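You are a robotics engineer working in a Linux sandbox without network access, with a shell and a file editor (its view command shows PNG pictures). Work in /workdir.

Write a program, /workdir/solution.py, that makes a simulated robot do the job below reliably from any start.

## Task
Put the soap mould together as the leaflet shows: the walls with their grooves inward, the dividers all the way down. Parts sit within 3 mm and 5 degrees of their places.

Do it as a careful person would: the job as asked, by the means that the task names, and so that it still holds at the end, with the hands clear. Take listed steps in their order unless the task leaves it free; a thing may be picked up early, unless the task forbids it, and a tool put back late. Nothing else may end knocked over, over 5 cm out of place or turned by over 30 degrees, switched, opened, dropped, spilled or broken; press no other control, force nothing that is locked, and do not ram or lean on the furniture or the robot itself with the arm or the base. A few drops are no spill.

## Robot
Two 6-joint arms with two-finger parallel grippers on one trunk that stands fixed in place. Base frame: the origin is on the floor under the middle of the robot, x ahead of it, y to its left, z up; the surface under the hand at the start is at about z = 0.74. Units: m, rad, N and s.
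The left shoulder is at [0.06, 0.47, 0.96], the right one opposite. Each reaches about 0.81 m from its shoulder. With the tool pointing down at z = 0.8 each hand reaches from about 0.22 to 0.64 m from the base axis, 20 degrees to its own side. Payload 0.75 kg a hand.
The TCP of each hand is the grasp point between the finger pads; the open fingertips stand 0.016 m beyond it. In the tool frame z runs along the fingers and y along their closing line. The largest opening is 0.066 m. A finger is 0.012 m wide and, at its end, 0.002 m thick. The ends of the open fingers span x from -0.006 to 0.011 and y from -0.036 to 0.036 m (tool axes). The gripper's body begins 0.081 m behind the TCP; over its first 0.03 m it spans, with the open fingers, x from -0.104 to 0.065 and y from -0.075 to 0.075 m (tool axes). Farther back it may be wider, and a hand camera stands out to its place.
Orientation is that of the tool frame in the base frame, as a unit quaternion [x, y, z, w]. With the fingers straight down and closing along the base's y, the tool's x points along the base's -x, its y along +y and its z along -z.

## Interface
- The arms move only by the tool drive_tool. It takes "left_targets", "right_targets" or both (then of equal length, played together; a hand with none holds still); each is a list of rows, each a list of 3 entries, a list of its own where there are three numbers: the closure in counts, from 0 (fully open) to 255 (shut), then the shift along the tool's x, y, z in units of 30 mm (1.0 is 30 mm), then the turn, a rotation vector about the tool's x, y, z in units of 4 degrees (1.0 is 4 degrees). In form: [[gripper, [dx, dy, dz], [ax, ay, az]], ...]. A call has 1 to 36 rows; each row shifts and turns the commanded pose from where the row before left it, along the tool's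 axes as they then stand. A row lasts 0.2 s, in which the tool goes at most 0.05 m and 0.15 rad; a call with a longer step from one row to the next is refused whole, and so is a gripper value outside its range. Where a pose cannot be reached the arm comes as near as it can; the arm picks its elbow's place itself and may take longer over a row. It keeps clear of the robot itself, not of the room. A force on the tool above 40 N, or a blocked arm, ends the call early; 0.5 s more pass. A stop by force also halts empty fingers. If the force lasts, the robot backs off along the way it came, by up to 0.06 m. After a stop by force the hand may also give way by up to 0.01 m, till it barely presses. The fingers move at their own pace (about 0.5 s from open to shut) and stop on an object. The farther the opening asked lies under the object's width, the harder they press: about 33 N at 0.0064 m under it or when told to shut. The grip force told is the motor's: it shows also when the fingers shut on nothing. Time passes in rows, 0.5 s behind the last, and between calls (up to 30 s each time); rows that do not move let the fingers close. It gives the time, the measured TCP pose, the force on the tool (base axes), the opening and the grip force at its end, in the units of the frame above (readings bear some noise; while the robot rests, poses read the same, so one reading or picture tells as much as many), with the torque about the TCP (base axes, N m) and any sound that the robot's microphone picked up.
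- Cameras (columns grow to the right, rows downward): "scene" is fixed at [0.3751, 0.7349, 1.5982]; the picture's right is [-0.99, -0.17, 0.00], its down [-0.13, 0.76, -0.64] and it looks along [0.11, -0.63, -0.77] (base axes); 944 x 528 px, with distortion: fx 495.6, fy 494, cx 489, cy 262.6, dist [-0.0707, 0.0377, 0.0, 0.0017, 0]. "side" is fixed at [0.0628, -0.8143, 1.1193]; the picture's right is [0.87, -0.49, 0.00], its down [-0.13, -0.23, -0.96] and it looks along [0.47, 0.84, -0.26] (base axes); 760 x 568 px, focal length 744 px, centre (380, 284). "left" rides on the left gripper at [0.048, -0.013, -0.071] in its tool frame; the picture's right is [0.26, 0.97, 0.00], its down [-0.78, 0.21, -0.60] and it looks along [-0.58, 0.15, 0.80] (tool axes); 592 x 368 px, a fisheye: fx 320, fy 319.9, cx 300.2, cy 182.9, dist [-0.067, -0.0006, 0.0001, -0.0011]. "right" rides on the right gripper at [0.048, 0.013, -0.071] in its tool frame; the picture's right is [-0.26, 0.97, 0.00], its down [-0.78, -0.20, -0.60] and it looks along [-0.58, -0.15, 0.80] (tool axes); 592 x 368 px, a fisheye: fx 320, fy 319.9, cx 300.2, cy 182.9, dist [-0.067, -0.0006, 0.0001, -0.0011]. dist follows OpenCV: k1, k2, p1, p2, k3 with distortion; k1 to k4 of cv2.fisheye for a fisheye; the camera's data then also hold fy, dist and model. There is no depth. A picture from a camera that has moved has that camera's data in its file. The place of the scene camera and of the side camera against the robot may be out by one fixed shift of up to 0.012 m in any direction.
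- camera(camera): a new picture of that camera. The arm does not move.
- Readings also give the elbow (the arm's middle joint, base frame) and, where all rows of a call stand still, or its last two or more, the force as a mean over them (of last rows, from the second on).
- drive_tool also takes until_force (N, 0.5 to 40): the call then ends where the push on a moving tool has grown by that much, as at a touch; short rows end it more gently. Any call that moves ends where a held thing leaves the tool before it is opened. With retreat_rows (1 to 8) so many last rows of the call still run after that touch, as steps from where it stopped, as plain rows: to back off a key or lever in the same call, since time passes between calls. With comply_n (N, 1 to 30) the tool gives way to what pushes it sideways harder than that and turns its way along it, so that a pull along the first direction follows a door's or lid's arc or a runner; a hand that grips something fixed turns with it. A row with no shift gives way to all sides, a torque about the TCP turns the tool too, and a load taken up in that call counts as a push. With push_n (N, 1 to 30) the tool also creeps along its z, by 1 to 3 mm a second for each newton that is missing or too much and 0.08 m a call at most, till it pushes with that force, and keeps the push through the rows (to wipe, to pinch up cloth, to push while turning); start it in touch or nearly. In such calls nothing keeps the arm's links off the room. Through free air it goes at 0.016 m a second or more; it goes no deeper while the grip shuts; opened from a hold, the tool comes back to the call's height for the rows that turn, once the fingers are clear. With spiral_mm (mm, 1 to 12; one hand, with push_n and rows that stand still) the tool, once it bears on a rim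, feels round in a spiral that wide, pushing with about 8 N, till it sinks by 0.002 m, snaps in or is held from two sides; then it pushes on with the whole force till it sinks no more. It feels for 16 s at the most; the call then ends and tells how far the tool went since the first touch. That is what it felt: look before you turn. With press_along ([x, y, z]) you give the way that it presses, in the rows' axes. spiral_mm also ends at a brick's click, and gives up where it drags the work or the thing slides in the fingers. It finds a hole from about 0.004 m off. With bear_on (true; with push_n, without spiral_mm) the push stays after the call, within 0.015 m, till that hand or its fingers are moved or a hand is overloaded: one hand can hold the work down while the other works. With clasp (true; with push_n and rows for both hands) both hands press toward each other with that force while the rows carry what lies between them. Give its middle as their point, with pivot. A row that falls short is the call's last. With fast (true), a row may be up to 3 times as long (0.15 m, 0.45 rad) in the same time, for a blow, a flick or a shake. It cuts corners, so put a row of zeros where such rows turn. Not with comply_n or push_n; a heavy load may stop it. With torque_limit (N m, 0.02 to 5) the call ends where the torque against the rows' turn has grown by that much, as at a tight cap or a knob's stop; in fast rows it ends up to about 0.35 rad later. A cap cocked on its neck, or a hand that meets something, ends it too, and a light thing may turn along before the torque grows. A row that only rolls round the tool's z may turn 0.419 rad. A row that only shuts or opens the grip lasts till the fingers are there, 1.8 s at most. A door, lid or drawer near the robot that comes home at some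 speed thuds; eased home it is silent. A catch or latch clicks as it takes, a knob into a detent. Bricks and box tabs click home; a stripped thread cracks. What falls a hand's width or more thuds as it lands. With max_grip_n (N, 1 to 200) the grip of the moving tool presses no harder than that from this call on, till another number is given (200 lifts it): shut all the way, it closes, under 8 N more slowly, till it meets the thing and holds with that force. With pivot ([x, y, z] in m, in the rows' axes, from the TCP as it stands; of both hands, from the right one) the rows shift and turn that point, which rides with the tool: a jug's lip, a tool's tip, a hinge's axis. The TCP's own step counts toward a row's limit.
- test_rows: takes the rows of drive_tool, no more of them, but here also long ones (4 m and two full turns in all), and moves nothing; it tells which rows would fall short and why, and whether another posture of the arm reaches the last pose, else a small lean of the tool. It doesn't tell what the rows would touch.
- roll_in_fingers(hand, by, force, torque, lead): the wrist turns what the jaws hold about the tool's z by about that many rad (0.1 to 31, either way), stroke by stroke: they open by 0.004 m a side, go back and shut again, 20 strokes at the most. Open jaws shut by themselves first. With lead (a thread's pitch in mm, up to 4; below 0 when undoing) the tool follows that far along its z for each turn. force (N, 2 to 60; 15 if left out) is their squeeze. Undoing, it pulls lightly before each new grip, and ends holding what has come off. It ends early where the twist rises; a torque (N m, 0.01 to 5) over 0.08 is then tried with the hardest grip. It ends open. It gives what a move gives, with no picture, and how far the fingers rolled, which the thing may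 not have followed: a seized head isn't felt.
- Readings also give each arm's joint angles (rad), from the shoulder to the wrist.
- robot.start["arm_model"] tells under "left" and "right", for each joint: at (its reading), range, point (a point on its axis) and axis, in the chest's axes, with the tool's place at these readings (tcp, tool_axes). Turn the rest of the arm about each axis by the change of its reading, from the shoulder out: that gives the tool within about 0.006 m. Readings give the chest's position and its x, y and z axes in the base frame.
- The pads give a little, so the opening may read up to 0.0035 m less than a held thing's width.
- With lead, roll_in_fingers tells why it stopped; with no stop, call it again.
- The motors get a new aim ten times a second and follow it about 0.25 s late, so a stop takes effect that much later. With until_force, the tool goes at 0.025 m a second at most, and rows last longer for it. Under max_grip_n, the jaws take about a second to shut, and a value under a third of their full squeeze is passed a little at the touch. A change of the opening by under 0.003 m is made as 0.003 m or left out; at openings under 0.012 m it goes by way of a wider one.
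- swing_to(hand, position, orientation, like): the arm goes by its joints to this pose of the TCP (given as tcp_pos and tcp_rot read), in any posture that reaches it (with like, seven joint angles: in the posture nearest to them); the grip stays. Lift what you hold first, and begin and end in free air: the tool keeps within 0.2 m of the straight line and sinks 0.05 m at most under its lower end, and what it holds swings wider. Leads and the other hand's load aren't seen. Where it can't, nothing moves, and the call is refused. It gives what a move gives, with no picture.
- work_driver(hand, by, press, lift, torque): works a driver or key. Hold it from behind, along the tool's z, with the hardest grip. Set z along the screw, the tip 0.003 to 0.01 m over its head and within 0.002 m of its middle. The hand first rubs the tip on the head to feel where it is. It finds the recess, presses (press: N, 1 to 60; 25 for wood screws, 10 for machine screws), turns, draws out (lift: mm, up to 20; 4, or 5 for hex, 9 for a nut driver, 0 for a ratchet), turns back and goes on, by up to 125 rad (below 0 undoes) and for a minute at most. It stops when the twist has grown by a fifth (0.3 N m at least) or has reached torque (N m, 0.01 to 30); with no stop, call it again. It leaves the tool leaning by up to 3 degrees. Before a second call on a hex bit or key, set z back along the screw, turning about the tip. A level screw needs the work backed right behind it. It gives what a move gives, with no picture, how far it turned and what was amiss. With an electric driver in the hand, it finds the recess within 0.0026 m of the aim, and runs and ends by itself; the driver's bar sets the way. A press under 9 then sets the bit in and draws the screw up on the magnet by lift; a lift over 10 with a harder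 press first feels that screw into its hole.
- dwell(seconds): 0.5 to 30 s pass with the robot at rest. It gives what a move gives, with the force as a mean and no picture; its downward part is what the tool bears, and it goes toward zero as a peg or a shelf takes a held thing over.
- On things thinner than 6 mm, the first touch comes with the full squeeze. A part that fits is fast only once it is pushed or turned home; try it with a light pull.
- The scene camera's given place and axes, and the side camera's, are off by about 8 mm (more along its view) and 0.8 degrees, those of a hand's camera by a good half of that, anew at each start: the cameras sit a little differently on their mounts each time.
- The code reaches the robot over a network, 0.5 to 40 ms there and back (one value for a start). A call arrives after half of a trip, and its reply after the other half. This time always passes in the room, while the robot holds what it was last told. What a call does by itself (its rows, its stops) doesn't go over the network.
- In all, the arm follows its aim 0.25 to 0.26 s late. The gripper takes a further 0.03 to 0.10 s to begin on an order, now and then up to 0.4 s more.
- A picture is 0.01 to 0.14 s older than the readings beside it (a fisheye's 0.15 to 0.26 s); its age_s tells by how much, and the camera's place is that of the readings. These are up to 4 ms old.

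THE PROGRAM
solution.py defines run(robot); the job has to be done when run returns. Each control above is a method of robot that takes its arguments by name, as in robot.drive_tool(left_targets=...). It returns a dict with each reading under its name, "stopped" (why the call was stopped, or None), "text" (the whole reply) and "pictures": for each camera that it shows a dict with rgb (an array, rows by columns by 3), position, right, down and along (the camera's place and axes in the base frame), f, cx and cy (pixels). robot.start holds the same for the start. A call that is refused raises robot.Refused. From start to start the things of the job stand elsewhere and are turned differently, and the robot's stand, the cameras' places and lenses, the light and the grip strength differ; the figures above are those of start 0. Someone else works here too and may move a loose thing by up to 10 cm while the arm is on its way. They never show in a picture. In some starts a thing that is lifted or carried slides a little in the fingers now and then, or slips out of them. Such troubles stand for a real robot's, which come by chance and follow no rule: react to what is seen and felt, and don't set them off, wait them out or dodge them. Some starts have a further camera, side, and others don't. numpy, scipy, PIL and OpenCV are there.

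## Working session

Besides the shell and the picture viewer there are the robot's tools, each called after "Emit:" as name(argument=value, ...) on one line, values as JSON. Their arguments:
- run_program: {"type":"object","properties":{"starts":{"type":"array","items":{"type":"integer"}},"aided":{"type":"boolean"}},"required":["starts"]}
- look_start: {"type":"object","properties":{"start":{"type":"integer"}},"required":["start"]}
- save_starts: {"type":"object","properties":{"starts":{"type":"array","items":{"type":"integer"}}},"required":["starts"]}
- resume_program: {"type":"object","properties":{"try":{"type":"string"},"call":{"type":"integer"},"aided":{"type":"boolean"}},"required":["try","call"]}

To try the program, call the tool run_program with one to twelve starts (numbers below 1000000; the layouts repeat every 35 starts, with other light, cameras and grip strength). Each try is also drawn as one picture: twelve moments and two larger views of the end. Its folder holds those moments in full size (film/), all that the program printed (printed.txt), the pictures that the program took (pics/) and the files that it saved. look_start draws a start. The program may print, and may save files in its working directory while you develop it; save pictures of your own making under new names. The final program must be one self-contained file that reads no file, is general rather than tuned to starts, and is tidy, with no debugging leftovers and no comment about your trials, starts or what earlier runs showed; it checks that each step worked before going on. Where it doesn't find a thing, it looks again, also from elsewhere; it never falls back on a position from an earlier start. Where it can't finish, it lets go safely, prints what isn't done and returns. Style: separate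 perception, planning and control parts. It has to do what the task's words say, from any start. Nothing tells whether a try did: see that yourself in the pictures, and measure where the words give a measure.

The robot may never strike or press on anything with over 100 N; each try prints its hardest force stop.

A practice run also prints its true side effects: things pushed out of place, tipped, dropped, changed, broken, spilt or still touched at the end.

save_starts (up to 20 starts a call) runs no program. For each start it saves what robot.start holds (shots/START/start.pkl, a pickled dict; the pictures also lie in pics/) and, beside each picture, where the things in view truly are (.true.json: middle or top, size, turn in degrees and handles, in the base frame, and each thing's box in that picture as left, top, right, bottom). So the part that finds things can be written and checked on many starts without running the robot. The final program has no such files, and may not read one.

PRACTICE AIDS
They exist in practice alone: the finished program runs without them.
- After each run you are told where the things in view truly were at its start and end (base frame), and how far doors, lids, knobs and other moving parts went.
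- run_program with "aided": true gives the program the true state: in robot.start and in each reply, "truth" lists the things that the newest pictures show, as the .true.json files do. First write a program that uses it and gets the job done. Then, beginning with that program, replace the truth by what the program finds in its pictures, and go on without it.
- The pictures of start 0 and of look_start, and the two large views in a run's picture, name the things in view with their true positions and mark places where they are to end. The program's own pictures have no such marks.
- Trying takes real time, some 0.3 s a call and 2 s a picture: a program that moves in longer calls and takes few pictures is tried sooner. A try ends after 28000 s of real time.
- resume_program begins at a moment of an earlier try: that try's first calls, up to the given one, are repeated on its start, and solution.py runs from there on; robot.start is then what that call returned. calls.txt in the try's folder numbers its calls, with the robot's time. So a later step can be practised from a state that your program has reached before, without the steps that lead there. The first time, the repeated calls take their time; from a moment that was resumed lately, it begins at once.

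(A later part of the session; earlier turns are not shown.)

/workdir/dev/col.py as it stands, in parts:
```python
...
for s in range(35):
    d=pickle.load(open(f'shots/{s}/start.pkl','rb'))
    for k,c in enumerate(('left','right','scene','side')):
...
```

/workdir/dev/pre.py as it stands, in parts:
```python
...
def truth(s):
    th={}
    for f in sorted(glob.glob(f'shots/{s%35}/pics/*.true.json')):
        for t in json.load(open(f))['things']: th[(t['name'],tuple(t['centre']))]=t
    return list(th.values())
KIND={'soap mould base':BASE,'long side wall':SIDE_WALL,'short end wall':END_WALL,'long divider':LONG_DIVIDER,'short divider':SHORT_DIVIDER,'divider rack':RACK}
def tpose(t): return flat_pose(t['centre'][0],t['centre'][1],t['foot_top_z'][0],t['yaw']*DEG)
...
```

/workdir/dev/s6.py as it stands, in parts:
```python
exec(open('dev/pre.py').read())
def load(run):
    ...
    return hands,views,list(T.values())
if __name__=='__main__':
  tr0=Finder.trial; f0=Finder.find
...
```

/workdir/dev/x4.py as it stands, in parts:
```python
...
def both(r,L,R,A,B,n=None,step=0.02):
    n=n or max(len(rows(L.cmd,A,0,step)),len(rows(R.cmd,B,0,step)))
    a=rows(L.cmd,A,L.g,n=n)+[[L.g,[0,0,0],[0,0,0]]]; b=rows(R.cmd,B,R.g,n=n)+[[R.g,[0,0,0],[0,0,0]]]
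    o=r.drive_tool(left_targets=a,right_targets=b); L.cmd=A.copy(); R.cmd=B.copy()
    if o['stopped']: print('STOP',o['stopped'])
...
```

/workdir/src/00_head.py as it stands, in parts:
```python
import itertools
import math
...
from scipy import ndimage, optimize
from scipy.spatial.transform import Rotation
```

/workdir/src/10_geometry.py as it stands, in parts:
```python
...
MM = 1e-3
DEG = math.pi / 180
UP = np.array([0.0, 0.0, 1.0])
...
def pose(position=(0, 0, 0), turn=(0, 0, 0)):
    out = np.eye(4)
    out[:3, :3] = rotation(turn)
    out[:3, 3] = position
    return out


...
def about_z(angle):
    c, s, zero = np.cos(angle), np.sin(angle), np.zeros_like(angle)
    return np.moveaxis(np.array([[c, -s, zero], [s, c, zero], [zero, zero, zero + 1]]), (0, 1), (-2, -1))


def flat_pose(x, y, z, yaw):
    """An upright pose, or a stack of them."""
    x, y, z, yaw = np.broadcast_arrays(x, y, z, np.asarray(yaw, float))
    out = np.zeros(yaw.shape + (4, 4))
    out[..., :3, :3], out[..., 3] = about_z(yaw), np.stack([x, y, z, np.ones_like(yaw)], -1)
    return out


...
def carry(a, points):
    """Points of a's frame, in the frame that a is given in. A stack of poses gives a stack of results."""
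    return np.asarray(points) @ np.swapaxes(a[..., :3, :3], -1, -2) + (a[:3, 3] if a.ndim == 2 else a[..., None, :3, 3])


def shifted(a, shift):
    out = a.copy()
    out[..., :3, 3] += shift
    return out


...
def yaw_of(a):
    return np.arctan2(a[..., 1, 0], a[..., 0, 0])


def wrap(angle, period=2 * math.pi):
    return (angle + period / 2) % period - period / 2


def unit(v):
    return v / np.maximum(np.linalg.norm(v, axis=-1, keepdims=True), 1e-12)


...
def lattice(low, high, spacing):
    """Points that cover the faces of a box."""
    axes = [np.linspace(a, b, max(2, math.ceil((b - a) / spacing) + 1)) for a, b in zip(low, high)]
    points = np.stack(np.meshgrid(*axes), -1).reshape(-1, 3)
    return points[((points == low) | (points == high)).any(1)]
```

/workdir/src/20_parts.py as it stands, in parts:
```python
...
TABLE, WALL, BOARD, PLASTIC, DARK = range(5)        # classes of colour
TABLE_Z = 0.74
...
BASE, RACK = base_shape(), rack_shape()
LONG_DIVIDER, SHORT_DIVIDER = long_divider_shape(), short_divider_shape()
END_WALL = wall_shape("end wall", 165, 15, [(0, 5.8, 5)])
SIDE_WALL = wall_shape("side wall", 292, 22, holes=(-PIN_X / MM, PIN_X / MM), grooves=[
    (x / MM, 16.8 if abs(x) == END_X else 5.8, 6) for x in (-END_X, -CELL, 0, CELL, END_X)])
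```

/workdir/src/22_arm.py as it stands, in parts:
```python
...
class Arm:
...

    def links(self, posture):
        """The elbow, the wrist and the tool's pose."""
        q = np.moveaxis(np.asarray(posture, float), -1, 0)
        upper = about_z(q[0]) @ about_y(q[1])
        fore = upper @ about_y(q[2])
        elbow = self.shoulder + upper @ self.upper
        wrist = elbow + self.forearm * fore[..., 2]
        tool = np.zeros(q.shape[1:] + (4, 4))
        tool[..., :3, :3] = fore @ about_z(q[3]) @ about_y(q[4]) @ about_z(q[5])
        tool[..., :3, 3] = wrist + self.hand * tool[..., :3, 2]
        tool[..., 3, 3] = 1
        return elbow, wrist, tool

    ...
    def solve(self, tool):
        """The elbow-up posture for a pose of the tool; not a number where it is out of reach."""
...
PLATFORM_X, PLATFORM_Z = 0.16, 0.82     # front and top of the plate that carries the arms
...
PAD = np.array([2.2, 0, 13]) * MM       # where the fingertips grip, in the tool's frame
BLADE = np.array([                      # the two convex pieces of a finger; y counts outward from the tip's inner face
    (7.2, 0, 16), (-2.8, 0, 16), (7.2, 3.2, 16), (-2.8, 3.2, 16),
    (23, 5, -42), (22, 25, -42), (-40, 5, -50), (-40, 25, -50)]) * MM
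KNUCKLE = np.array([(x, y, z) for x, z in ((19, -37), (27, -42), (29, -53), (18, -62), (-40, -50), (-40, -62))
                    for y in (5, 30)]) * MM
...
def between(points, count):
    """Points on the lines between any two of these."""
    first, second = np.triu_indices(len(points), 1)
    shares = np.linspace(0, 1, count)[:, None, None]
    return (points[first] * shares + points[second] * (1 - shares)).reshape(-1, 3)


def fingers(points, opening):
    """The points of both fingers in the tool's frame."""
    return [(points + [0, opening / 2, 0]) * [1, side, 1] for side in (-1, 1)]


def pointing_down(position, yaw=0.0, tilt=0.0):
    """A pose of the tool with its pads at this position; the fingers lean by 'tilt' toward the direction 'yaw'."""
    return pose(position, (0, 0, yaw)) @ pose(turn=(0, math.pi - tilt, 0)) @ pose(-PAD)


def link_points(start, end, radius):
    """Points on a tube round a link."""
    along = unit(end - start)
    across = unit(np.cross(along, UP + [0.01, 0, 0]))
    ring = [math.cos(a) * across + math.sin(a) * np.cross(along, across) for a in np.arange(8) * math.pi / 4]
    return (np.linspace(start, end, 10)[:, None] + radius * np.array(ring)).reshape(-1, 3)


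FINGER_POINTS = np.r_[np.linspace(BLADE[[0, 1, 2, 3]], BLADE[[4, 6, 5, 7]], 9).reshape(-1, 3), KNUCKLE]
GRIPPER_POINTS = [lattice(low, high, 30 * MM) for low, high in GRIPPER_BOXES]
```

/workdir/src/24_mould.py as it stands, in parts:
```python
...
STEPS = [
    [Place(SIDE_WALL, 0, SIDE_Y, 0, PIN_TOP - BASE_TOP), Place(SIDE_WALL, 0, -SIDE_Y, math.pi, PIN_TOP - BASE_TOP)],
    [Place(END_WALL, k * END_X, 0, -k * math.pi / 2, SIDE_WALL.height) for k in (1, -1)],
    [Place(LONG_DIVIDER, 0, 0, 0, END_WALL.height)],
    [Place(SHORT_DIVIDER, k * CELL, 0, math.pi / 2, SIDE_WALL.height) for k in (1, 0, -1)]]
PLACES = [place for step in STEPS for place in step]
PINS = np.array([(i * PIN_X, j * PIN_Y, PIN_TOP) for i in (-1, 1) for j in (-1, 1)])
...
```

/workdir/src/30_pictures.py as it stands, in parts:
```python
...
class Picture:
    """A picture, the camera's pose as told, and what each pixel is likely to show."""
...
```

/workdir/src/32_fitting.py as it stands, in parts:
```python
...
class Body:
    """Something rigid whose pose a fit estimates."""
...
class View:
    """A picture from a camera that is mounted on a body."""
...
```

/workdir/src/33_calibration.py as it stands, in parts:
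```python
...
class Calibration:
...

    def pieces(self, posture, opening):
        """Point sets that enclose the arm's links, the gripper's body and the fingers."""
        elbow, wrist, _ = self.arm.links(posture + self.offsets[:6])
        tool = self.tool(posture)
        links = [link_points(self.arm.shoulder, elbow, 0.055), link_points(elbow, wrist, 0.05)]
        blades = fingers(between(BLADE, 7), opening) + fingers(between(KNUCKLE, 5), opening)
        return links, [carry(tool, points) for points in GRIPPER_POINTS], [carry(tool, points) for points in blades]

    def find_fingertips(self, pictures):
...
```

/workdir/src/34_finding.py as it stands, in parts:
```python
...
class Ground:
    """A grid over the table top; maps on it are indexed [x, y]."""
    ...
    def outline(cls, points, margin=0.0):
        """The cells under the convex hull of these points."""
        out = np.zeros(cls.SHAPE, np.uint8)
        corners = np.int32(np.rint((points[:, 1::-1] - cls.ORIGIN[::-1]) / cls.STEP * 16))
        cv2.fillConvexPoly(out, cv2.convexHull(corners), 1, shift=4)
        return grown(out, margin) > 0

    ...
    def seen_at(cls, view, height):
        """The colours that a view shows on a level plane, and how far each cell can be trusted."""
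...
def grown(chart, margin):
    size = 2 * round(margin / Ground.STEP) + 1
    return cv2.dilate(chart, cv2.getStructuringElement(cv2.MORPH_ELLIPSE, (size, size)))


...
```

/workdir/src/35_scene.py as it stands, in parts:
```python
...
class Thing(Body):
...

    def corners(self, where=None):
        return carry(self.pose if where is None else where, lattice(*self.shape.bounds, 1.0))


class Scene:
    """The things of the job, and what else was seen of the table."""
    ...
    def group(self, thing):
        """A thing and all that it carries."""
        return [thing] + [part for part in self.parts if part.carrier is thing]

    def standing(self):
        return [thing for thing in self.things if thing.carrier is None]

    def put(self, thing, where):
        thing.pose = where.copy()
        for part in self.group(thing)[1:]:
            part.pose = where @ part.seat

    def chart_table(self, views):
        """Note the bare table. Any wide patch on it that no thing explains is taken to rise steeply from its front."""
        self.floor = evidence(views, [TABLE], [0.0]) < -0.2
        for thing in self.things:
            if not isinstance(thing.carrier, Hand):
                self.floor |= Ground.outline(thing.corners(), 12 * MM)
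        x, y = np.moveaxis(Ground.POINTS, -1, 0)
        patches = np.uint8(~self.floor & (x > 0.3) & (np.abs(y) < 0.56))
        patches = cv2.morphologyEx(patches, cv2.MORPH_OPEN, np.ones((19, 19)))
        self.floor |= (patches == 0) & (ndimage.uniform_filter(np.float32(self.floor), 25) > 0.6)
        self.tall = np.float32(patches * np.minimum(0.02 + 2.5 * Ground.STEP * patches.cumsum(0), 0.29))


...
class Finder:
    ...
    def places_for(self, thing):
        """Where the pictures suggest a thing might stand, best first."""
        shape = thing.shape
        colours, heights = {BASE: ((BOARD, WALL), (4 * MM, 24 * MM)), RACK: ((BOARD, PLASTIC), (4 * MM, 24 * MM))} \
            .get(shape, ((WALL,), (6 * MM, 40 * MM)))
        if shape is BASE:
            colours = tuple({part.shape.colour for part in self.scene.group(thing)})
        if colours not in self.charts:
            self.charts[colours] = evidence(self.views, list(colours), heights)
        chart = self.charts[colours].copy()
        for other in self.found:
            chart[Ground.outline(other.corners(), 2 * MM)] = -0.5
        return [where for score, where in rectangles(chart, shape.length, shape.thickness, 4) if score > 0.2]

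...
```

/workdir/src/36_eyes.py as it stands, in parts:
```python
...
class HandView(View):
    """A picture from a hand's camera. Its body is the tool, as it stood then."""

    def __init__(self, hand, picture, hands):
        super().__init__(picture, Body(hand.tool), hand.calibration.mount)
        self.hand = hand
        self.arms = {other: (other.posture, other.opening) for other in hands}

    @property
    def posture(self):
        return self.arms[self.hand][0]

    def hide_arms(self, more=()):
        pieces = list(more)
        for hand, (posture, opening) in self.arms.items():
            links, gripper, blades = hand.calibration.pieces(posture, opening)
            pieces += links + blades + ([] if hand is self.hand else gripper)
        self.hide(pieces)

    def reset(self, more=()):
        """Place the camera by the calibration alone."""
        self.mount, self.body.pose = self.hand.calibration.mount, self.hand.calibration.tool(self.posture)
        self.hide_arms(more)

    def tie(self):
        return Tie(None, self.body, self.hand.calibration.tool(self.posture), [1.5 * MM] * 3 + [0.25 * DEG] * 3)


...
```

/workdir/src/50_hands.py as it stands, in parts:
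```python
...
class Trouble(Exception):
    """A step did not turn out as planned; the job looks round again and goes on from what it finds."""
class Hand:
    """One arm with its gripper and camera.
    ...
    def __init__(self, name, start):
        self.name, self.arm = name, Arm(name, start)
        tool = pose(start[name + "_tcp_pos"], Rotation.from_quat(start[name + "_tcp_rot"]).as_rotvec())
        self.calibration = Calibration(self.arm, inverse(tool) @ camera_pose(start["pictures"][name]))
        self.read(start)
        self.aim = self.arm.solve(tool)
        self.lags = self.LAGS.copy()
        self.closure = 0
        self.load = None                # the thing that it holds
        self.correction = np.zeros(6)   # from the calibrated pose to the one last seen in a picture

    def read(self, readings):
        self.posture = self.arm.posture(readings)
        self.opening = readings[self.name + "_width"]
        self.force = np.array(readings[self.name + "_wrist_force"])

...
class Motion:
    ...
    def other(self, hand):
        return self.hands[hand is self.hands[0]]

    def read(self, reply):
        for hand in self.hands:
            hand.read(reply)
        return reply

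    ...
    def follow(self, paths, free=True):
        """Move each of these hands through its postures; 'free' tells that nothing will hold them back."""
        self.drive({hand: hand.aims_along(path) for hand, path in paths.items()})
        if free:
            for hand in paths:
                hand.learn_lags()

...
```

```bash
cd /workdir; python3 - <<'EOF'
s=open('src/22_arm.py').read()
s=s.replace('''FINGER_POINTS = np.r_[np.linspace(BLADE[[0, 1, 2, 3]], BLADE[[4, 6, 5, 7]], 9).reshape(-1, 3), KNUCKLE]
''','''FINGER_POINTS = np.r_[np.linspace(np.linspace(BLADE[[0, 2]], BLADE[[4, 5]], 9),
                                  np.linspace(BLADE[[1, 3]], BLADE[[6, 7]], 9), 4).reshape(-1, 3), KNUCKLE]
''')
open('src/22_arm.py','w').write(s)
s=open('src/00_head.py').read()
s=s.replace("import itertools","import copy\nimport itertools").replace("from scipy.spatial.transform","from scipy.spatial import cKDTree\nfrom scipy.spatial.transform")
open('src/00_head.py','w').write(s)
EOF
cat > src/40_clear.py <<'EOF'
# ============================================================================
# Planning: keeping clear of the things and of the other arm
# ============================================================================

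class Terrain:
    """The heights of all that stands on the table, with a narrow and with a wide margin."""

    BODY = np.concatenate(GRIPPER_POINTS)

    def __init__(self, scene, bodies):
        heights = grown(scene.tall, 8 * MM) + np.float32(TABLE_Z)
        heights[Ground.POINTS[..., 0] < PLATFORM_X] = PLATFORM_Z
        for body in bodies:
            for box in body.shape.boxes:
                corners = carry(body.pose, lattice(*box, 1.0))
                cells = Ground.outline(corners)
                heights[cells] = np.maximum(heights[cells], corners[:, 2].max())
        self.narrow, self.wide = grown(heights, 4 * MM), grown(heights, 12 * MM)

    @staticmethod
    def gap(heights, points):
        return (points[..., 2] - heights[Ground.cells(points)]).min(-1)

    def admits(self, tools, opening):
        """Whether the gripper fits at each of these poses, when it is moved with care."""
        blades = np.concatenate(fingers(FINGER_POINTS, opening))
        return (self.gap(self.narrow, carry(tools, blades)) > 1 * MM) & (self.gap(self.wide, carry(tools, self.BODY)) > 6 * MM)


def hand_points(hand, opening=None):
    """The gripper and its load, in the tool's frame."""
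    points = [Terrain.BODY, *fingers(FINGER_POINTS[::3], hand.opening if opening is None else opening)]
    if hand.load is not None:
        points.append(carry(hand.load.seat, lattice(*hand.load.shape.bounds, 15 * MM)))
    return np.concatenate(points)


def arm_points(hand, postures):
    """Points on an arm, its gripper and its load, for each of these postures."""
    return [np.concatenate([*hand.calibration.links(posture), carry(hand.calibration.tool(posture), hand_points(hand))])
            for posture in postures]


def apart(points, others, distance=40 * MM):
    """Whether each of these point sets keeps its distance from all of the others."""
    tree = cKDTree(np.concatenate(others))
    return all(np.isinf(tree.query(some, distance_upper_bound=distance)[0]).all() for some in points)


def joint_line(start, end, step=0.06):
    """Postures from start to end, which slow down toward both."""
    count = math.ceil(np.max(np.abs(end - start) * [1, 1, 1, 0.7, 0.7, 0.7]) / step) + 1
    shares = np.arange(1, count + 1) / count
    return start + (shares - 0.1 * np.sin(2 * math.pi * shares))[:, None] * (end - start)


class Router:
    """Ways for one hand through free air, while the other stands still."""

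    def __init__(self, hand, other, terrain):
        self.hand, self.terrain = hand, terrain
        self.other = arm_points(other, [other.posture])
        self.points = hand_points(hand)
        self.checked = {}

    def clear(self, start, end):
        key = (start.tobytes(), end.tobytes())
        if key not in self.checked:
            line = joint_line(start, end, 0.03)
            tools = self.hand.calibration.tool(np.r_[[start], line])
            gaps = Terrain.gap(self.terrain.wide, carry(tools, self.points))
            from_ends = np.linalg.norm(tools[:, None, :3, 3] - tools[[0, -1], :3, 3], axis=2)
            wanted = np.minimum(25 * MM, (np.maximum(gaps[[0, -1]], 4 * MM) - 4 * MM + 0.25 * from_ends).min(1))
            self.checked[key] = (gaps >= wanted).all() and apart(arm_points(self.hand, line[::-2]), self.other, 30 * MM)
        return self.checked[key]

    def above(self, posture):
        """Postures that lie higher than this one, some also nearer to the shoulder."""
        tool = self.hand.calibration.tool(posture)
        inward = unit((self.hand.arm.shoulder - tool[:3, 3]) * [1, 1, 0])
        tools = np.array([shifted(tool, up * UP + back * inward) for up, back in
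                          ((0.03, 0), (0.07, 0), (0.07, 0.04), (0.13, 0.03), (0.13, 0.12), (0.2, 0.2))])
        postures = self.hand.calibration.posture(tools)
        return list(postures[self.hand.arm.ease(postures) > 0])

    def route(self, goal):
        """The postures of a clear way to the goal, or None."""
        start, home = self.hand.posture, self.hand.home
        ways = [[start, *first, *middle, *last, goal]
                for first in [[]] + [[posture] for posture in self.above(start)] for middle in ([], [home])
                for last in [[]] + [[posture] for posture in self.above(goal)]]
        ways.sort(key=lambda way: np.abs(np.diff(way, axis=0)).max(1).sum() + 0.1 * len(way))
        for way in ways:
            if all(self.clear(a, b) for a, b in zip(way, way[1:])):
                return np.concatenate([joint_line(a, b) for a, b in zip(way, way[1:])])
        return None
EOF
cat > src/42_transfers.py <<'EOF'
# ============================================================================
# Planning: which hand takes which part, and how
# ============================================================================

class Grasps:
    """Poses of the tool in a part's frame, each with a cost. The fingers lean along the part, if at all."""

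    def __init__(self, shape, depth, offsets):
        choices = list(itertools.product(offsets, (-1, 1), (0, math.pi), np.arange(-30, 36, 5) * DEG))
        self.poses = np.array([pointing_down((sign * offset * MM, 0, shape.height - depth * MM), yaw, tilt)
                               for offset, sign, yaw, tilt in choices])
        self.costs = np.array([(offset / 22) ** 2 + (tilt / (18 * DEG)) ** 2 for offset, _, _, tilt in choices])
        self.opening = shape.thickness + 16 * MM


GRASPS = {SIDE_WALL: Grasps(SIDE_WALL, 18, (13, 25, 42)), END_WALL: Grasps(END_WALL, 16, (11, 25, 42, 56)),
          LONG_DIVIDER: Grasps(LONG_DIVIDER, 14, (12, 28)), SHORT_DIVIDER: Grasps(SHORT_DIVIDER, 8, (0, 12))}
HOVER = 70 * MM         # from how far above a grasp the hand looks, and how far it lifts


def strain(hand, tools, lift):
    """A cost for each of these poses of the tool, which grows toward the end of the arm's range."""
    ease = np.minimum(*(hand.arm.ease(hand.calibration.posture(shifted(tools, up * UP))) for up in (0, lift)))
    return np.where(ease > 0.04, 0.25 / (np.maximum(ease, 0) + 0.05), np.inf)


def grasp_strain(hand, shape, poses, terrain, lift=HOVER):
    """The strain of each grasp, for a part at each of these poses."""
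    tools = np.asarray(poses)[:, None] @ GRASPS[shape].poses
    costs = strain(hand, tools, lift)
    reached = np.isfinite(costs)
    costs[reached] = np.where(terrain.admits(tools[reached], GRASPS[shape].opening), costs[reached], np.inf)
    return costs


class Transfer:
    """A hand takes a part by a grasp to a goal: its seat in a place of the mould, or a pose on the table."""

    def __init__(self, cost, hand, part, grasp, goal, place=None):
        self.cost, self.hand, self.part, self.grasp, self.goal, self.place = cost, hand, part, grasp, goal, place


class Planner:
    """Chooses the transfers."""

    DETOUR = 15.0       # the cost of setting a part down on the way

    def __init__(self, scene, hands):
        self.scene, self.hands = scene, hands

    def terrain(self, without=()):
        return Terrain(self.scene, [thing for thing in self.scene.things if not thing.held and thing not in without])

    def open_places(self):
        """The places that are still empty, step by step."""
        filled = [part.place for part in self.scene.parts]
        return [places for places in ([place for place in step if place not in filled] for step in STEPS) if places]

    def free_parts(self, shape):
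        return [part for part in self.scene.parts if part.shape is shape and part.place is None]

    def pick_costs(self, part):
        """For each hand and grasp: the cost of taking a part from where it is."""
        terrain = self.terrain([part])
        return np.array([GRASPS[part.shape].costs + grasp_strain(hand, part.shape, [part.pose], terrain)[0]
                         for hand in self.hands])

    def place_costs(self, place, base, terrain):
        """For each hand, seat and grasp: the cost of filling a place, with the base at this pose."""
        return np.array([2 * grasp_strain(hand, place.shape, base @ place.seats, terrain, place.entry + 25 * MM)
                         for hand in self.hands])

    def direct(self, part, place):
        costs = self.pick_costs(part)[:, None] + self.place_costs(place, self.scene.base.pose, self.terrain([part]))
        hand, seat, grasp = np.unravel_index(costs.argmin(), costs.shape)
        return Transfer(costs.min(), self.hands[hand], part, GRASPS[part.shape].poses[grasp], place.seats[seat], place)

    def spots(self, part, keep_free=None):
        """Poses on the table where a wall can stand with room round it, nearest to the arms first."""
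        taken = (self.terrain([part]).narrow > TABLE_Z + 1 * MM) | ~self.scene.floor
        taken = grown(np.uint8(taken if keep_free is None else taken | keep_free), 24 * MM) > 0
        x, y, yaw = np.meshgrid(np.arange(0.24, 0.63, 0.03), np.arange(-0.57, 0.58, 0.03), np.arange(8) * math.pi / 4)
        poses = flat_pose(x.ravel(), y.ravel(), TABLE_Z, yaw.ravel())
        poses = poses[~taken[Ground.cells(carry(poses, lattice(*part.shape.bounds, 20 * MM)))].any(1)]
        return poses[np.argsort(np.hypot(poses[:, 0, 3] - 0.38, np.abs(poses[:, 1, 3]) - 0.25))]

    def aside(self, part, places, base, keep_free=None):
        """The transfer of a wall to a spot on the table from which it goes best into one of these places."""
        terrain, grasps = self.terrain([part]), GRASPS[part.shape]
        spots = self.spots(part, keep_free)
        spots = spots[::1 + len(spots) // 600][:200]
        if not len(spots):
            return Transfer(np.inf, None, part, None, None)
        there = np.array([grasp_strain(hand, part.shape, spots, terrain) for hand in self.hands])
        ends = np.min([self.place_costs(place, base, Terrain(self.scene, ())) for place in places], axis=(0, 2))
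        onward = (there + (grasps.costs + ends)[:, None]).min((0, 2))
        costs = self.pick_costs(part)[:, None] + there + onward[:, None]
        hand, spot, grasp = np.unravel_index(costs.argmin(), costs.shape)
        return Transfer(costs.min(), self.hands[hand], part, grasps.poses[grasp], spots[spot])

    def next_transfer(self):
        """The transfer that best begins what is left of the present step."""
        places = self.open_places()[0]
        parts = self.free_parts(places[0].shape)
        table = {(part, place): self.direct(part, place) for part in parts for place in places}
        limit = 2 * self.DETOUR if places[0].shape.colour == WALL else 1e6
        pairs = min(([table[pair] for pair in zip(order, places)] for order in itertools.permutations(parts)),
                    key=lambda transfers: sum(min(transfer.cost, limit) for transfer in transfers))
        best = min(pairs, key=lambda transfer: transfer.cost)
        if best.cost > self.DETOUR and best.part.shape.colour == WALL:
            for pair in pairs:
                detour = self.aside(pair.part, [pair.place], self.scene.base.pose)
                if detour.cost + self.DETOUR / 3 < best.cost:
                    return detour
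        if np.isinf(best.cost):
            raise Trouble(f"no hand can bring a {best.part} to its place")
        return best
EOF
cat > src/44_station.py <<'EOF'
# ============================================================================
# Planning: sliding the base to where both hands reach all of it
# ============================================================================

def base_at(ways):
    """Poses of the base for rows of (x, y, yaw)."""
    return flat_pose(ways[..., 0], ways[..., 1], TABLE_Z, ways[..., 2])


class Slide:
    """A way for the base, and the walls that stand in it."""

    def __init__(self, poses, obstacles, cost):
        self.poses, self.obstacles, self.cost = poses, obstacles, cost

    def swept(self, base):
        return np.any([Ground.outline(base.corners(where), 8 * MM) for where in self.poses], 0)


class Stations:
    """Chooses where the base is to stand and how it gets there."""

    NEAR_EDGE = 0.192
    ROOM = 16 * MM
    OUTLINE = lattice(BASE.bounds[0], BASE.bounds[1] * [1, 1, 0], 14 * MM)

    def __init__(self, planner):
        self.planner, self.scene = planner, planner.scene
        rim = self.OUTLINE[(np.abs(self.OUTLINE[:, :2]) > BASE.bounds[1, :2] - 1e-6).any(1)]
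        self.rim = np.unique(rim, axis=0)
        self.bare = Terrain(self.scene, ())
        self.picks = {}
        for shape in GRASPS:
            parts = planner.free_parts(shape) if shape.colour == PLASTIC else []
            costs = [planner.pick_costs(part) for part in parts]
            self.picks[shape] = np.max(costs, 0) if costs else np.array([GRASPS[shape].costs] * 2)

    def cost(self, base):
        """How awkward it is to fill the empty places with the base at this pose."""
        return sum((self.picks[place.shape][:, None] + self.planner.place_costs(place, base, self.bare)).min()
                   for step in self.planner.open_places() for place in step)

    def candidates(self):
        """Rows of (x, y, yaw) near the robot, and their costs."""
        rows = []
        for y, yaw in itertools.product(np.arange(-0.04, 0.11, 0.02), np.array([-10, 0, 10, 80, 90, 100]) * DEG):
            rows.append((self.NEAR_EDGE - (self.rim @ about_z(yaw)[0]).min(), y, yaw))
        costs = np.array([self.cost(base_at(np.array(row))) for row in rows])
        best = np.argsort(costs)[:np.isfinite(costs).sum()]
        return np.array(rows)[best], costs[best]

    def distances(self):
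        """Maps of the distance from what must stay, and from each wall that stands on the table."""
        scene = self.scene
        walls = [thing for thing in scene.standing() if thing.shape.colour == WALL]
        fixed = (scene.tall > 0) | (Ground.POINTS[..., 0] < self.NEAR_EDGE - self.ROOM - Ground.STEP)
        for thing in scene.group(scene.rack):
            fixed |= Ground.outline(thing.corners())
        return walls, [ndimage.distance_transform_edt(~cells) * Ground.STEP
                       for cells in [fixed] + [Ground.outline(wall.corners()) for wall in walls]]

    def ways(self, start, end):
        """The straight way, and ways that do all their turning at one spot: each as four corners."""
        ways = [np.linspace(start, end, 4)]
        for x, y in itertools.product(np.arange(0.31, 0.56, 0.03), np.arange(-0.15, 0.16, 0.03)):
            ways.append([start, (x, y, start[2]), (x, y, end[2]), end])
        return np.array(ways)

    def best_slide(self):
        """The best way to a good station; its obstacles have to be set aside first."""
        start = np.r_[self.scene.base.pose[:2, 3], yaw_of(self.scene.base.pose)]
        walls, distances = self.distances()
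        wanted = [min(self.ROOM, chart[Ground.cells(carry(base_at(start), self.rim))].min() - 3 * MM) for chart in distances]
        best = Slide(None, [], np.inf)
        for station, cost in zip(*self.candidates()):
            if cost > best.cost:
                break
            corners = self.ways(start, np.r_[station[:2], start[2] + wrap(station[2] - start[2], math.pi)])
            rows = np.linspace(corners[:, :-1], corners[:, 1:], 10, axis=2).reshape(len(corners), -1, 3)
            cells = Ground.cells(carry(base_at(rows), self.rim))
            gaps = np.array([chart[cells].min(2) for chart in distances])
            blocked = gaps.min(2) < np.array(wanted)[:, None]
            lengths = (np.linalg.norm(np.diff(corners, axis=1) * [1, 1, 0.2], axis=2)).sum(1)
            tight = np.where(blocked[..., None], 0, np.maximum(30 * MM - gaps, 0))[1:].sum(0).mean(1)
            costs = np.where(blocked[0], np.inf, cost + 4 * blocked.sum(0) + 10 * lengths + 100 * tight)
            way = costs.argmin()
            if costs[way] < best.cost:
                steps = [np.linspace(a, b, 2 + int(np.linalg.norm((b - a) * [1, 1, 0.2]) / (12 * MM)))[1:]
                         for a, b in zip(corners[way], corners[way, 1:]) if np.abs(b - a).max() > 1e-3]
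                best = Slide(base_at(np.concatenate([[start]] + steps)),
                             [wall for wall, hit in zip(walls, blocked[1:, way]) if hit], costs[way])
                best.strain = cost
        return best


class PinGrasps:
    """Chooses how the two hands hold the base by its pins along a way."""

    OPENING = 28 * MM
    CHOICES = list(itertools.product(range(4), np.arange(24) * 15 * DEG, np.array([0, 12, 24, 33]) * DEG))
    POSES = np.array([pointing_down(PINS[pin] - 10 * MM * UP, yaw, tilt) for pin, yaw, tilt in CHOICES])

    def __init__(self, planner):
        self.hands, self.terrain = planner.hands, planner.terrain([planner.scene.base])

    def options(self, hand, poses):
        """For each grasp: how many of the poses it can follow, and its cost up to each of them."""
        tools = poses[None] @ self.POSES[:, None]
        costs = strain(hand, tools, HOVER / 2)
        costs[:, 0] = strain(hand, tools[:, 0], HOVER)
        costs += np.array([(tilt / (30 * DEG)) ** 2 for _, _, tilt in self.CHOICES])[:, None]
        roll = hand.calibration.posture(tools)[..., 5]
        costs[:, 1:][np.abs(np.diff(roll)) > 1] = np.inf
        reached = np.isfinite(np.maximum.accumulate(costs, 1))
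        costs[reached] = np.where(self.terrain.admits(tools[reached], self.OPENING), costs[reached], np.inf)
        return np.maximum.accumulate(costs, 1)

    def best(self, poses):
        """The grasps of both hands, and the first part of the way, which they can follow."""
        left, right = (self.options(hand, poses) for hand in self.hands)
        pins = np.array([pin for pin, _, _ in self.CHOICES])
        for end in [*range(len(poses) - 1, 2, -2), min(2, len(poses) - 1)]:
            costs = left[:, end, None] + right[:, end] + np.where(pins[:, None] == pins, np.inf, 0)
            for pair in np.argsort(costs, axis=None)[:120:3]:
                grasps = self.POSES[list(np.unravel_index(pair, costs.shape))]
                if costs.flat[pair] < 9 and self.keep_apart(grasps, poses[:end + 1]):
                    return dict(zip(self.hands, grasps)), poses[:end + 1]
        raise Trouble("the hands cannot both hold the base")

    def keep_apart(self, grasps, poses):
        for where in poses[::-4]:
            a, b = (arm_points(hand, [hand.calibration.posture(where @ grasp)]) for hand, grasp in zip(self.hands, grasps))
            if not apart(a, b, 50 * MM):
                return False
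        return True
EOF
python3 - <<'EOF'
s=open('/workdir/src/33_calibration.py').read()
s=s.replace('''    def pieces(self, posture, opening):
        """Point sets that enclose the arm's links, the gripper's body and the fingers."""
        elbow, wrist, _ = self.arm.links(posture + self.offsets[:6])
        tool = self.tool(posture)
        links = [link_points(self.arm.shoulder, elbow, 0.055), link_points(elbow, wrist, 0.05)]
        blades = fingers(between(BLADE, 7), opening) + fingers(between(KNUCKLE, 5), opening)
        return links, [carry(tool, points) for points in GRIPPER_POINTS], [carry(tool, points) for points in blades]
''','''    def links(self, posture):
        """Point sets that enclose the upper arm and the forearm."""
        elbow, wrist, _ = self.arm.links(posture + self.offsets[:6])
        return [link_points(self.arm.shoulder, elbow, 0.055), link_points(elbow, wrist, 0.05)]
''')
open('/workdir/src/33_calibration.py','w').write(s)
s=open('/workdir/src/36_eyes.py').read()
s=s.replace('''            links, gripper, blades = hand.calibration.pieces(posture, opening)
            pieces += links + blades + ([] if hand is self.hand else gripper)
''','''            gripper = fingers(between(BLADE, 7), opening) + fingers(between(KNUCKLE, 5), opening)
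            gripper += [] if hand is self.hand else GRIPPER_POINTS
            tool = hand.calibration.tool(posture)
            pieces += hand.calibration.links(posture) + [carry(tool, points) for points in gripper]
''')
open('/workdir/src/36_eyes.py','w').write(s)
s=open('/workdir/src/35_scene.py').read()
s=s.replace('''    def corners(self''','''    @property
    def held(self):
        return self.carrier is not None and not isinstance(self.carrier, Thing)

    def corners(self''').replace("if not isinstance(thing.carrier, Hand):","if not thing.held:")
open('/workdir/src/35_scene.py','w').write(s)
s=open('/workdir/src/50_hands.py').read()
s=s.replace('''        self.lags = self.LAGS.copy()
''','''        self.home = self.arm.solve(pointing_down((0.30, 0.40 * self.arm.side, 1.0), -30 * DEG * self.arm.side))
        self.lags = self.LAGS.copy()
''')
open('/workdir/src/50_hands.py','w').write(s)
EOF
cat > dev/p1.py <<'EOF'
exec(open('dev/pre.py').read())
def scene_for(s):
    start=pickle.load(open(f'shots/{s}/start.pkl','rb')); hands=[Hand(n,start) for n in ('left','right')]
    T=truth(s); sc=Scene(); used=[]
    for th in sc.things:
        c=[t for t in T if KIND.get(t['name']) is th.shape and t not in used]
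        if th.shape is RACK:
            L=tpose([t for t in T if t['name']=='long divider'][0]); S=np.mean([tpose(t)[:3,3] for t in T if t['name']=='short divider'],0)
            d=S-L[:3,3]; sc.put(th,flat_pose(*(L[:2,3]+d[:2]*0.75),TABLE_Z,math.atan2(d[1],d[0])))
        elif th.carrier is None: used.append(c[0]); th.pose=tpose(c[0])
    x,y=np.moveaxis(Ground.POINTS,-1,0); sc.floor=(x>0.19)&(x<1.02)&(np.abs(y)<0.64)
    # leaflet from the scene camera
    p=start['pictures']['scene']; pic=Picture(p); v=View(pic,Body(pic.told),np.eye(4)); col,tr=Ground.seen_at(v,0.0)
    white=np.uint8((col[...,PLASTIC]+col[...,BOARD]+col[...,WALL]>0.5)&(x>0.6)&(x<0.98)&(np.abs(y)<0.5))
    for th in sc.things: white[Ground.outline(th.corners(),20*MM)]=0
    white=cv2.morphologyEx(cv2.morphologyEx(white,cv2.MORPH_CLOSE,np.ones((3,3))),cv2.MORPH_OPEN,np.ones((19,19)))
    sc.floor&=white==0; sc.tall=np.float32(white*np.minimum(0.02+2.5*Ground.STEP*white.cumsum(0),0.29))
    for h in hands: h.posture=h.home.copy()
    return sc,hands
def sketch(sc,im=None,col=None):
    if im is None: im=np.dstack([np.uint8(60*sc.floor+sc.tall*500)]*3).copy()
    for th in sc.things: im[Ground.outline(th.corners())]=col or {WALL:(40,90,220),BOARD:(120,220,240),PLASTIC:(255,255,255)}[th.shape.colour]
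    return im
def desc(t):
    g=t.grasp; return '%s %s%s c%.1f off%.0f tilt%.0f'%(t.hand.name[0],str(t.part)[:5],'' if t.place else ' ASIDE',t.cost,carry(g,PAD)[0]*1000,math.asin(g[0,2])/DEG)
if __name__=='__main__':
  ims=[]
  for s in eval(sys.argv[1]):
    sc,hands=scene_for(s); P=Planner(sc,hands); t0=time.time(); im=sketch(sc); out=[]
    try:
        for it in range(10):
            S=Stations(P); sl=S.best_slide()
            if S.cost(sc.base.pose)<sl.strain+2: break
            if sl.obstacles:
                w=sl.obstacles[0]; t=P.aside(w,[p for p in PLACES if p.shape is w.shape],sl.poses[-1],sl.swept(sc.base)); out.append(desc(t)); w.pose=t.goal; continue
            g,way=PinGrasps(P).best(sl.poses); out.append('slide %d/%d->(%.2f,%.2f,%.0f) s%.0f'%(len(way),len(sl.poses),*way[-1][:2,3],wrap(yaw_of(way[-1]),math.pi)/DEG,sl.strain)); sc.put(sc.base,way[-1])
            for w in way[::3]: cv2.polylines(im,[np.int32((cv2.convexHull(np.float32(sc.base.corners(w)[:,1::-1]))[:,0]-Ground.ORIGIN[::-1])/Ground.STEP)],True,(0,200,0))
        n=0
        while P.open_places() and n<14:
            t=P.next_transfer(); n+=1
            if t.cost>7 or not t.place: out.append(desc(t))
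            if t.place: t.part.carrier,t.part.seat,t.part.place=sc.base,t.goal,t.place; t.part.pose=sc.base.pose@t.goal
            else: t.part.pose=t.goal
    except (Trouble,AttributeError) as e: out.append('FAIL '+str(e))
    print(s,'%.0fs'%(time.time()-t0),'; '.join(out),flush=True)
    im=np.ascontiguousarray(im[::-1,::-1]); cv2.putText(im,str(s),(5,22),0,0.7,(0,255,255),2); cv2.imwrite(f'v/p{s}.png',im)
EOF
python3 dev/p1.py "range(0,4)"
```

```text
0 6s slide 14/16->(0.37,-0.04,2) s11; FAIL no hand can bring a side wall to its place
1 9s l side  ASIDE c4.3 off13 tilt-15; slide 16/16->(0.35,-0.04,0) s11; FAIL no hand can bring a side wall to its place
2 3s FAIL the hands cannot both hold the base
3 6s slide 19/19->(0.35,-0.04,0) s12; FAIL no hand can bring a side wall to its place
```

```bash
cd /workdir; cat > dev/p2.py <<'EOF'
exec(open('dev/p1.py').read().rsplit('if __na'+'me__',1)[0])
sc,hands=scene_for(0); P=Planner(sc,hands); sc.put(sc.base,flat_pose(0.347,0.04,TABLE_Z,0))
w=sc.parts[0]; print(np.isfinite(P.pick_costs(w)).sum(1)); print(np.isfinite(P.place_costs(PLACES[0],sc.base.pose,P.terrain([w]))).sum(2))
T=P.terrain([w]); g=GRASPS[SIDE_WALL]; tool=sc.base.pose@PLACES[0].seats[0]@g.poses[6]; print(tool)
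print(T.gap(T.narrow,carry(tool,np.concatenate(fingers(FINGER_POINTS,g.opening)))),T.gap(T.wide,carry(tool,T.BODY)))
sc,hands=scene_for(2); P=Planner(sc,hands); S=Stations(P); sl=S.best_slide(); PG=PinGrasps(P)
for h in hands: o=PG.options(h,sl.poses); print(np.isfinite(o).sum(0),o.min(0))
EOF
python3 dev/p2.py
```

```text
[57  0]
[[168]
 [  0]]
[[-1.     0.     0.     0.336]
 [ 0.     1.     0.     0.128]
 [-0.     0.    -1.     0.807]
 [ 0.     0.     0.     1.   ]]
0.023799983501434196 0.09549997854232772
[55 55 55 55 55 55 55 55 55 55 55 54 53 53 53 53 53 48 45] [0.807 0.807 0.807 0.807 0.807 0.807 0.807 0.807 0.807 0.807 0.807 0.807 0.807 0.807 0.807 0.807 0.807 0.807 0.807]
[111 111 111 111 110 110 109 109 108 108 108 108 108 108 108 108 106 100  97] [0.476 0.476 0.476 0.476 0.476 0.476 0.476 0.476 0.476 0.476 0.476 0.476 0.476 0.476 0.476 0.476 0.476 0.476 0.476]
```

```bash
cd /workdir; python3 - <<'EOF'
s=open('src/42_transfers.py').read()
old=s[s.index("def grasp_strain("):s.index("class Transfer:")]
s=s.replace(old,'''def grasp_strain(hand, shape, poses, terrain=None, lift=HOVER):
    """The strain of each grasp, for a part at each of these poses."""
    tools = np.asarray(poses)[:, None] @ GRASPS[shape].poses
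    costs = strain(hand, tools, lift)
    if terrain is not None:
        reached = np.isfinite(costs)
        costs[reached] = np.where(terrain.admits(tools[reached], GRASPS[shape].opening), costs[reached], np.inf)
    return costs


''')
old=s[s.index("    def spots(self"):s.index("    def next_transfer(")]
s=s.replace(old,'''    def spots(self, part, taken):
        """Poses on the table where a wall can stand with room round it."""
        taken = grown(np.uint8(taken | ~self.scene.floor), 24 * MM) > 0
        x, y, yaw = np.meshgrid(np.arange(0.24, 0.63, 0.035), np.arange(-0.56, 0.57, 0.04), np.arange(8) * math.pi / 4)
        poses = flat_pose(x.ravel(), y.ravel(), TABLE_Z, yaw.ravel())
        return poses[~taken[Ground.cells(carry(poses, lattice(*part.shape.bounds, 20 * MM)))].any(1)]

    def aside(self, part, places, base, keep_free=False):
        """The transfer of a wall to a spot on the table from which it goes best into one of these places."""
        terrain, grasps, picks = self.terrain([part]), GRASPS[part.shape], self.pick_costs(part)
        ends = np.min([self.place_costs(place, base, Terrain(self.scene, ())) for place in places], axis=(0, 2))

        def costs_via(spots, terrain):
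            there = np.array([grasp_strain(hand, part.shape, spots, terrain) for hand in self.hands])
            onward = (there + (grasps.costs + ends)[:, None]).min((0, 2))
            return picks[:, None] + there + np.minimum(onward, 3 * self.DETOUR)[:, None]

        spots = self.spots(part, (terrain.narrow > TABLE_Z + 1 * MM) | keep_free)
        if not len(spots):
            raise Trouble(f"there is no room to set a {part} down")
        spots = spots[np.argsort(costs_via(spots, None).min((0, 2)))[:40]]
        costs = costs_via(spots, terrain)
        hand, spot, grasp = np.unravel_index(costs.argmin(), costs.shape)
        return Transfer(costs.min(), self.hands[hand], part, grasps.poses[grasp], spots[spot])

''')
open('src/42_transfers.py','w').write(s)
s=open('src/44_station.py').read()
old=s[s.index("        self.picks = {}"):s.index("    def cost(self, base)")]
s=s.replace(old,'''        self.picks = {}
        for shape, grasps in GRASPS.items():
            costs = [planner.pick_costs(part) for part in planner.free_parts(shape)] or [np.zeros((2, 1))]
            self.picks[shape] = np.max(costs, 0) if shape.colour == PLASTIC else \\
                np.minimum(costs, grasps.costs + planner.DETOUR / 3).mean(0)

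''')
s=s.replace('''        pins = np.array([pin for pin, _, _ in self.CHOICES])
''','''        wrists = carry(self.POSES, [[0, 0, -0.12]])[:, 0]
        crowding = (0.25 / (np.linalg.norm(wrists[:, None] - wrists, axis=2) + 1e-3)) ** 6
''').replace("np.where(pins[:, None] == pins, np.inf, 0)","crowding")
open('src/44_station.py','w').write(s)
EOF
python3 dev/p1.py "range(0,18)" > v/a.txt 2>&1 & python3 dev/p1.py "range(18,35)" > v/b.txt 2>&1; wait; cat v/a.txt v/b.txt
python3 -c "
import cv2,numpy as np
I=[cv2.imread(f'v/p{s}.png') for s in range(35)]; cv2.imwrite('v/m.png',np.vstack([np.hstack(I[i:i+5]) for i in range(0,35,5)]))"
```

```text
0 6s slide 16/16->(0.35,0.02,0) s18
1 10s l side  ASIDE c4.2 off13 tilt-15; slide 32/34->(0.31,-0.05,85) s17; l end w ASIDE c5.7 off11 tilt-15
2 5s slide 22/22->(0.35,0.04,0) s18
3 5s slide 19/19->(0.35,0.04,0) s22
4 6s slide 19/19->(0.35,-0.02,0) s20; l side  ASIDE c13.3 off-13 tilt15; l side  c10.7 off25 tilt-35
5 9s l side  ASIDE c4.4 off-13 tilt15; slide 28/28->(0.30,-0.04,-90) s17; l end w ASIDE c4.4 off-11 tilt10
6 5s slide 13/13->(0.35,0.00,0) s19; l side  ASIDE c7.2 off-13 tilt5
7 8s l side  ASIDE c4.0 off-13 tilt15; slide 28/28->(0.35,0.02,0) s21
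8 5s slide 19/19->(0.35,0.04,0) s22
9 5s slide 16/16->(0.35,0.04,0) s18
10 6s slide 33/33->(0.30,-0.04,-90) s19; l end w ASIDE c11.4 off42 tilt-30
11 6s slide 35/35->(0.30,-0.04,-90) s19; l end w ASIDE c4.8 off11 tilt-15
12 10s l side  ASIDE c2.9 off13 tilt-5; slide 31/31->(0.32,-0.04,-80) s23; l end w ASIDE c6.0 off-11 tilt15
13 7s slide 22/22->(0.32,-0.02,-80) s26; FAIL no hand can bring a end wall to its place
14 6s slide 13/13->(0.35,0.00,0) s21; l side  ASIDE c7.8 off-13 tilt10
15 5s slide 19/19->(0.35,0.04,0) s17
16 6s slide 19/19->(0.36,-0.04,-10) s27; l side  ASIDE c11.5 off13 tilt-15; l side  c8.9 off25 tilt-30; l end w c11.1 off-42 tilt35
17 9s slide 19/19->(0.36,-0.02,10) s22; l side  ASIDE c50.2 off-13 tilt30; l side  ASIDE c46.2 off-13 tilt5; l side  ASIDE c46.1 off-13 tilt-0; l side  ASIDE c46.0 off-13 tilt-0; l side  ASIDE c46.0 off-13 tilt-0; l side  ASIDE c46.0 off-13 tilt-0; l side  ASIDE c46.0 off-13 tilt-0; l side  ASIDE c46.0 off-13 tilt-0; l side  ASIDE c46.0 off-13 tilt-0; l side  ASIDE c46.0 off-13 tilt-0; l side  ASIDE c46.0 off-13 tilt-0; l side  ASIDE c46.0 off-13 tilt-0; l side  ASIDE c46.0 off-13 tilt-0
18 7s slide 25/25->(0.35,-0.04,0) s22; l side  ASIDE c46.3 off-13 tilt-0; l side  ASIDE c19.0 off-42 tilt30; r side  c9.5 off42 tilt-30
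19 6s slide 18/18->(0.35,-0.04,0) s23; l side  ASIDE c19.1 off-42 tilt30; r side  c9.5 off42 tilt-30
20 6s slide 17/17->(0.32,-0.04,-80) s22; l end w ASIDE c5.8 off11 tilt-15
21 5s slide 19/19->(0.35,-0.02,0) s22; l side  c10.8 off25 tilt-35
22 6s slide 31/31->(0.30,-0.02,-90) s20; l end w ASIDE c7.6 off11 tilt-30
23 8s l side  ASIDE c2.6 off13 tilt0; slide 25/25->(0.35,0.04,0) s17
24 5s slide 10/10->(0.35,0.04,0) s21
25 5s slide 22/22->(0.35,0.00,0) s21; l side  c7.8 off-13 tilt-30
26 5s slide 16/16->(0.30,-0.02,-90) s19; l end w ASIDE c5.5 off11 tilt-20
27 5s slide 16/16->(0.35,0.04,0) s19
28 10s slide 13/13->(0.36,-0.02,10) s24; l side  ASIDE c46.7 off13 tilt-5; l side  ASIDE c46.1 off13 tilt0; l side  ASIDE c46.0 off13 tilt0; l side  ASIDE c46.0 off13 tilt0; l side  ASIDE c46.0 off13 tilt0; l side  ASIDE c46.0 off13 tilt0; l side  ASIDE c46.0 off13 tilt0; l side  ASIDE c46.0 off13 tilt0; l side  ASIDE c46.0 off13 tilt0; l side  ASIDE c46.0 off13 tilt0; l side  ASIDE c46.0 off13 tilt0; l side  ASIDE c46.0 off13 tilt0; l side  ASIDE c46.0 off13 tilt0
29 5s slide 13/13->(0.35,0.04,0) s17
30 6s slide 28/28->(0.30,-0.02,-90) s18; l end w ASIDE c4.5 off-11 tilt10
31 5s slide 21/21->(0.35,0.02,0) s18
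32 6s slide 22/22->(0.36,-0.04,10) s22; l side  ASIDE c12.1 off-13 tilt5; r side  c10.1 off42 tilt-30
33 6s slide 34/34->(0.30,-0.04,-90) s17; l end w ASIDE c4.0 off11 tilt-10
34 6s slide 16/16->(0.30,-0.04,90) s17; l end w ASIDE c4.2 off11 tilt-10
```

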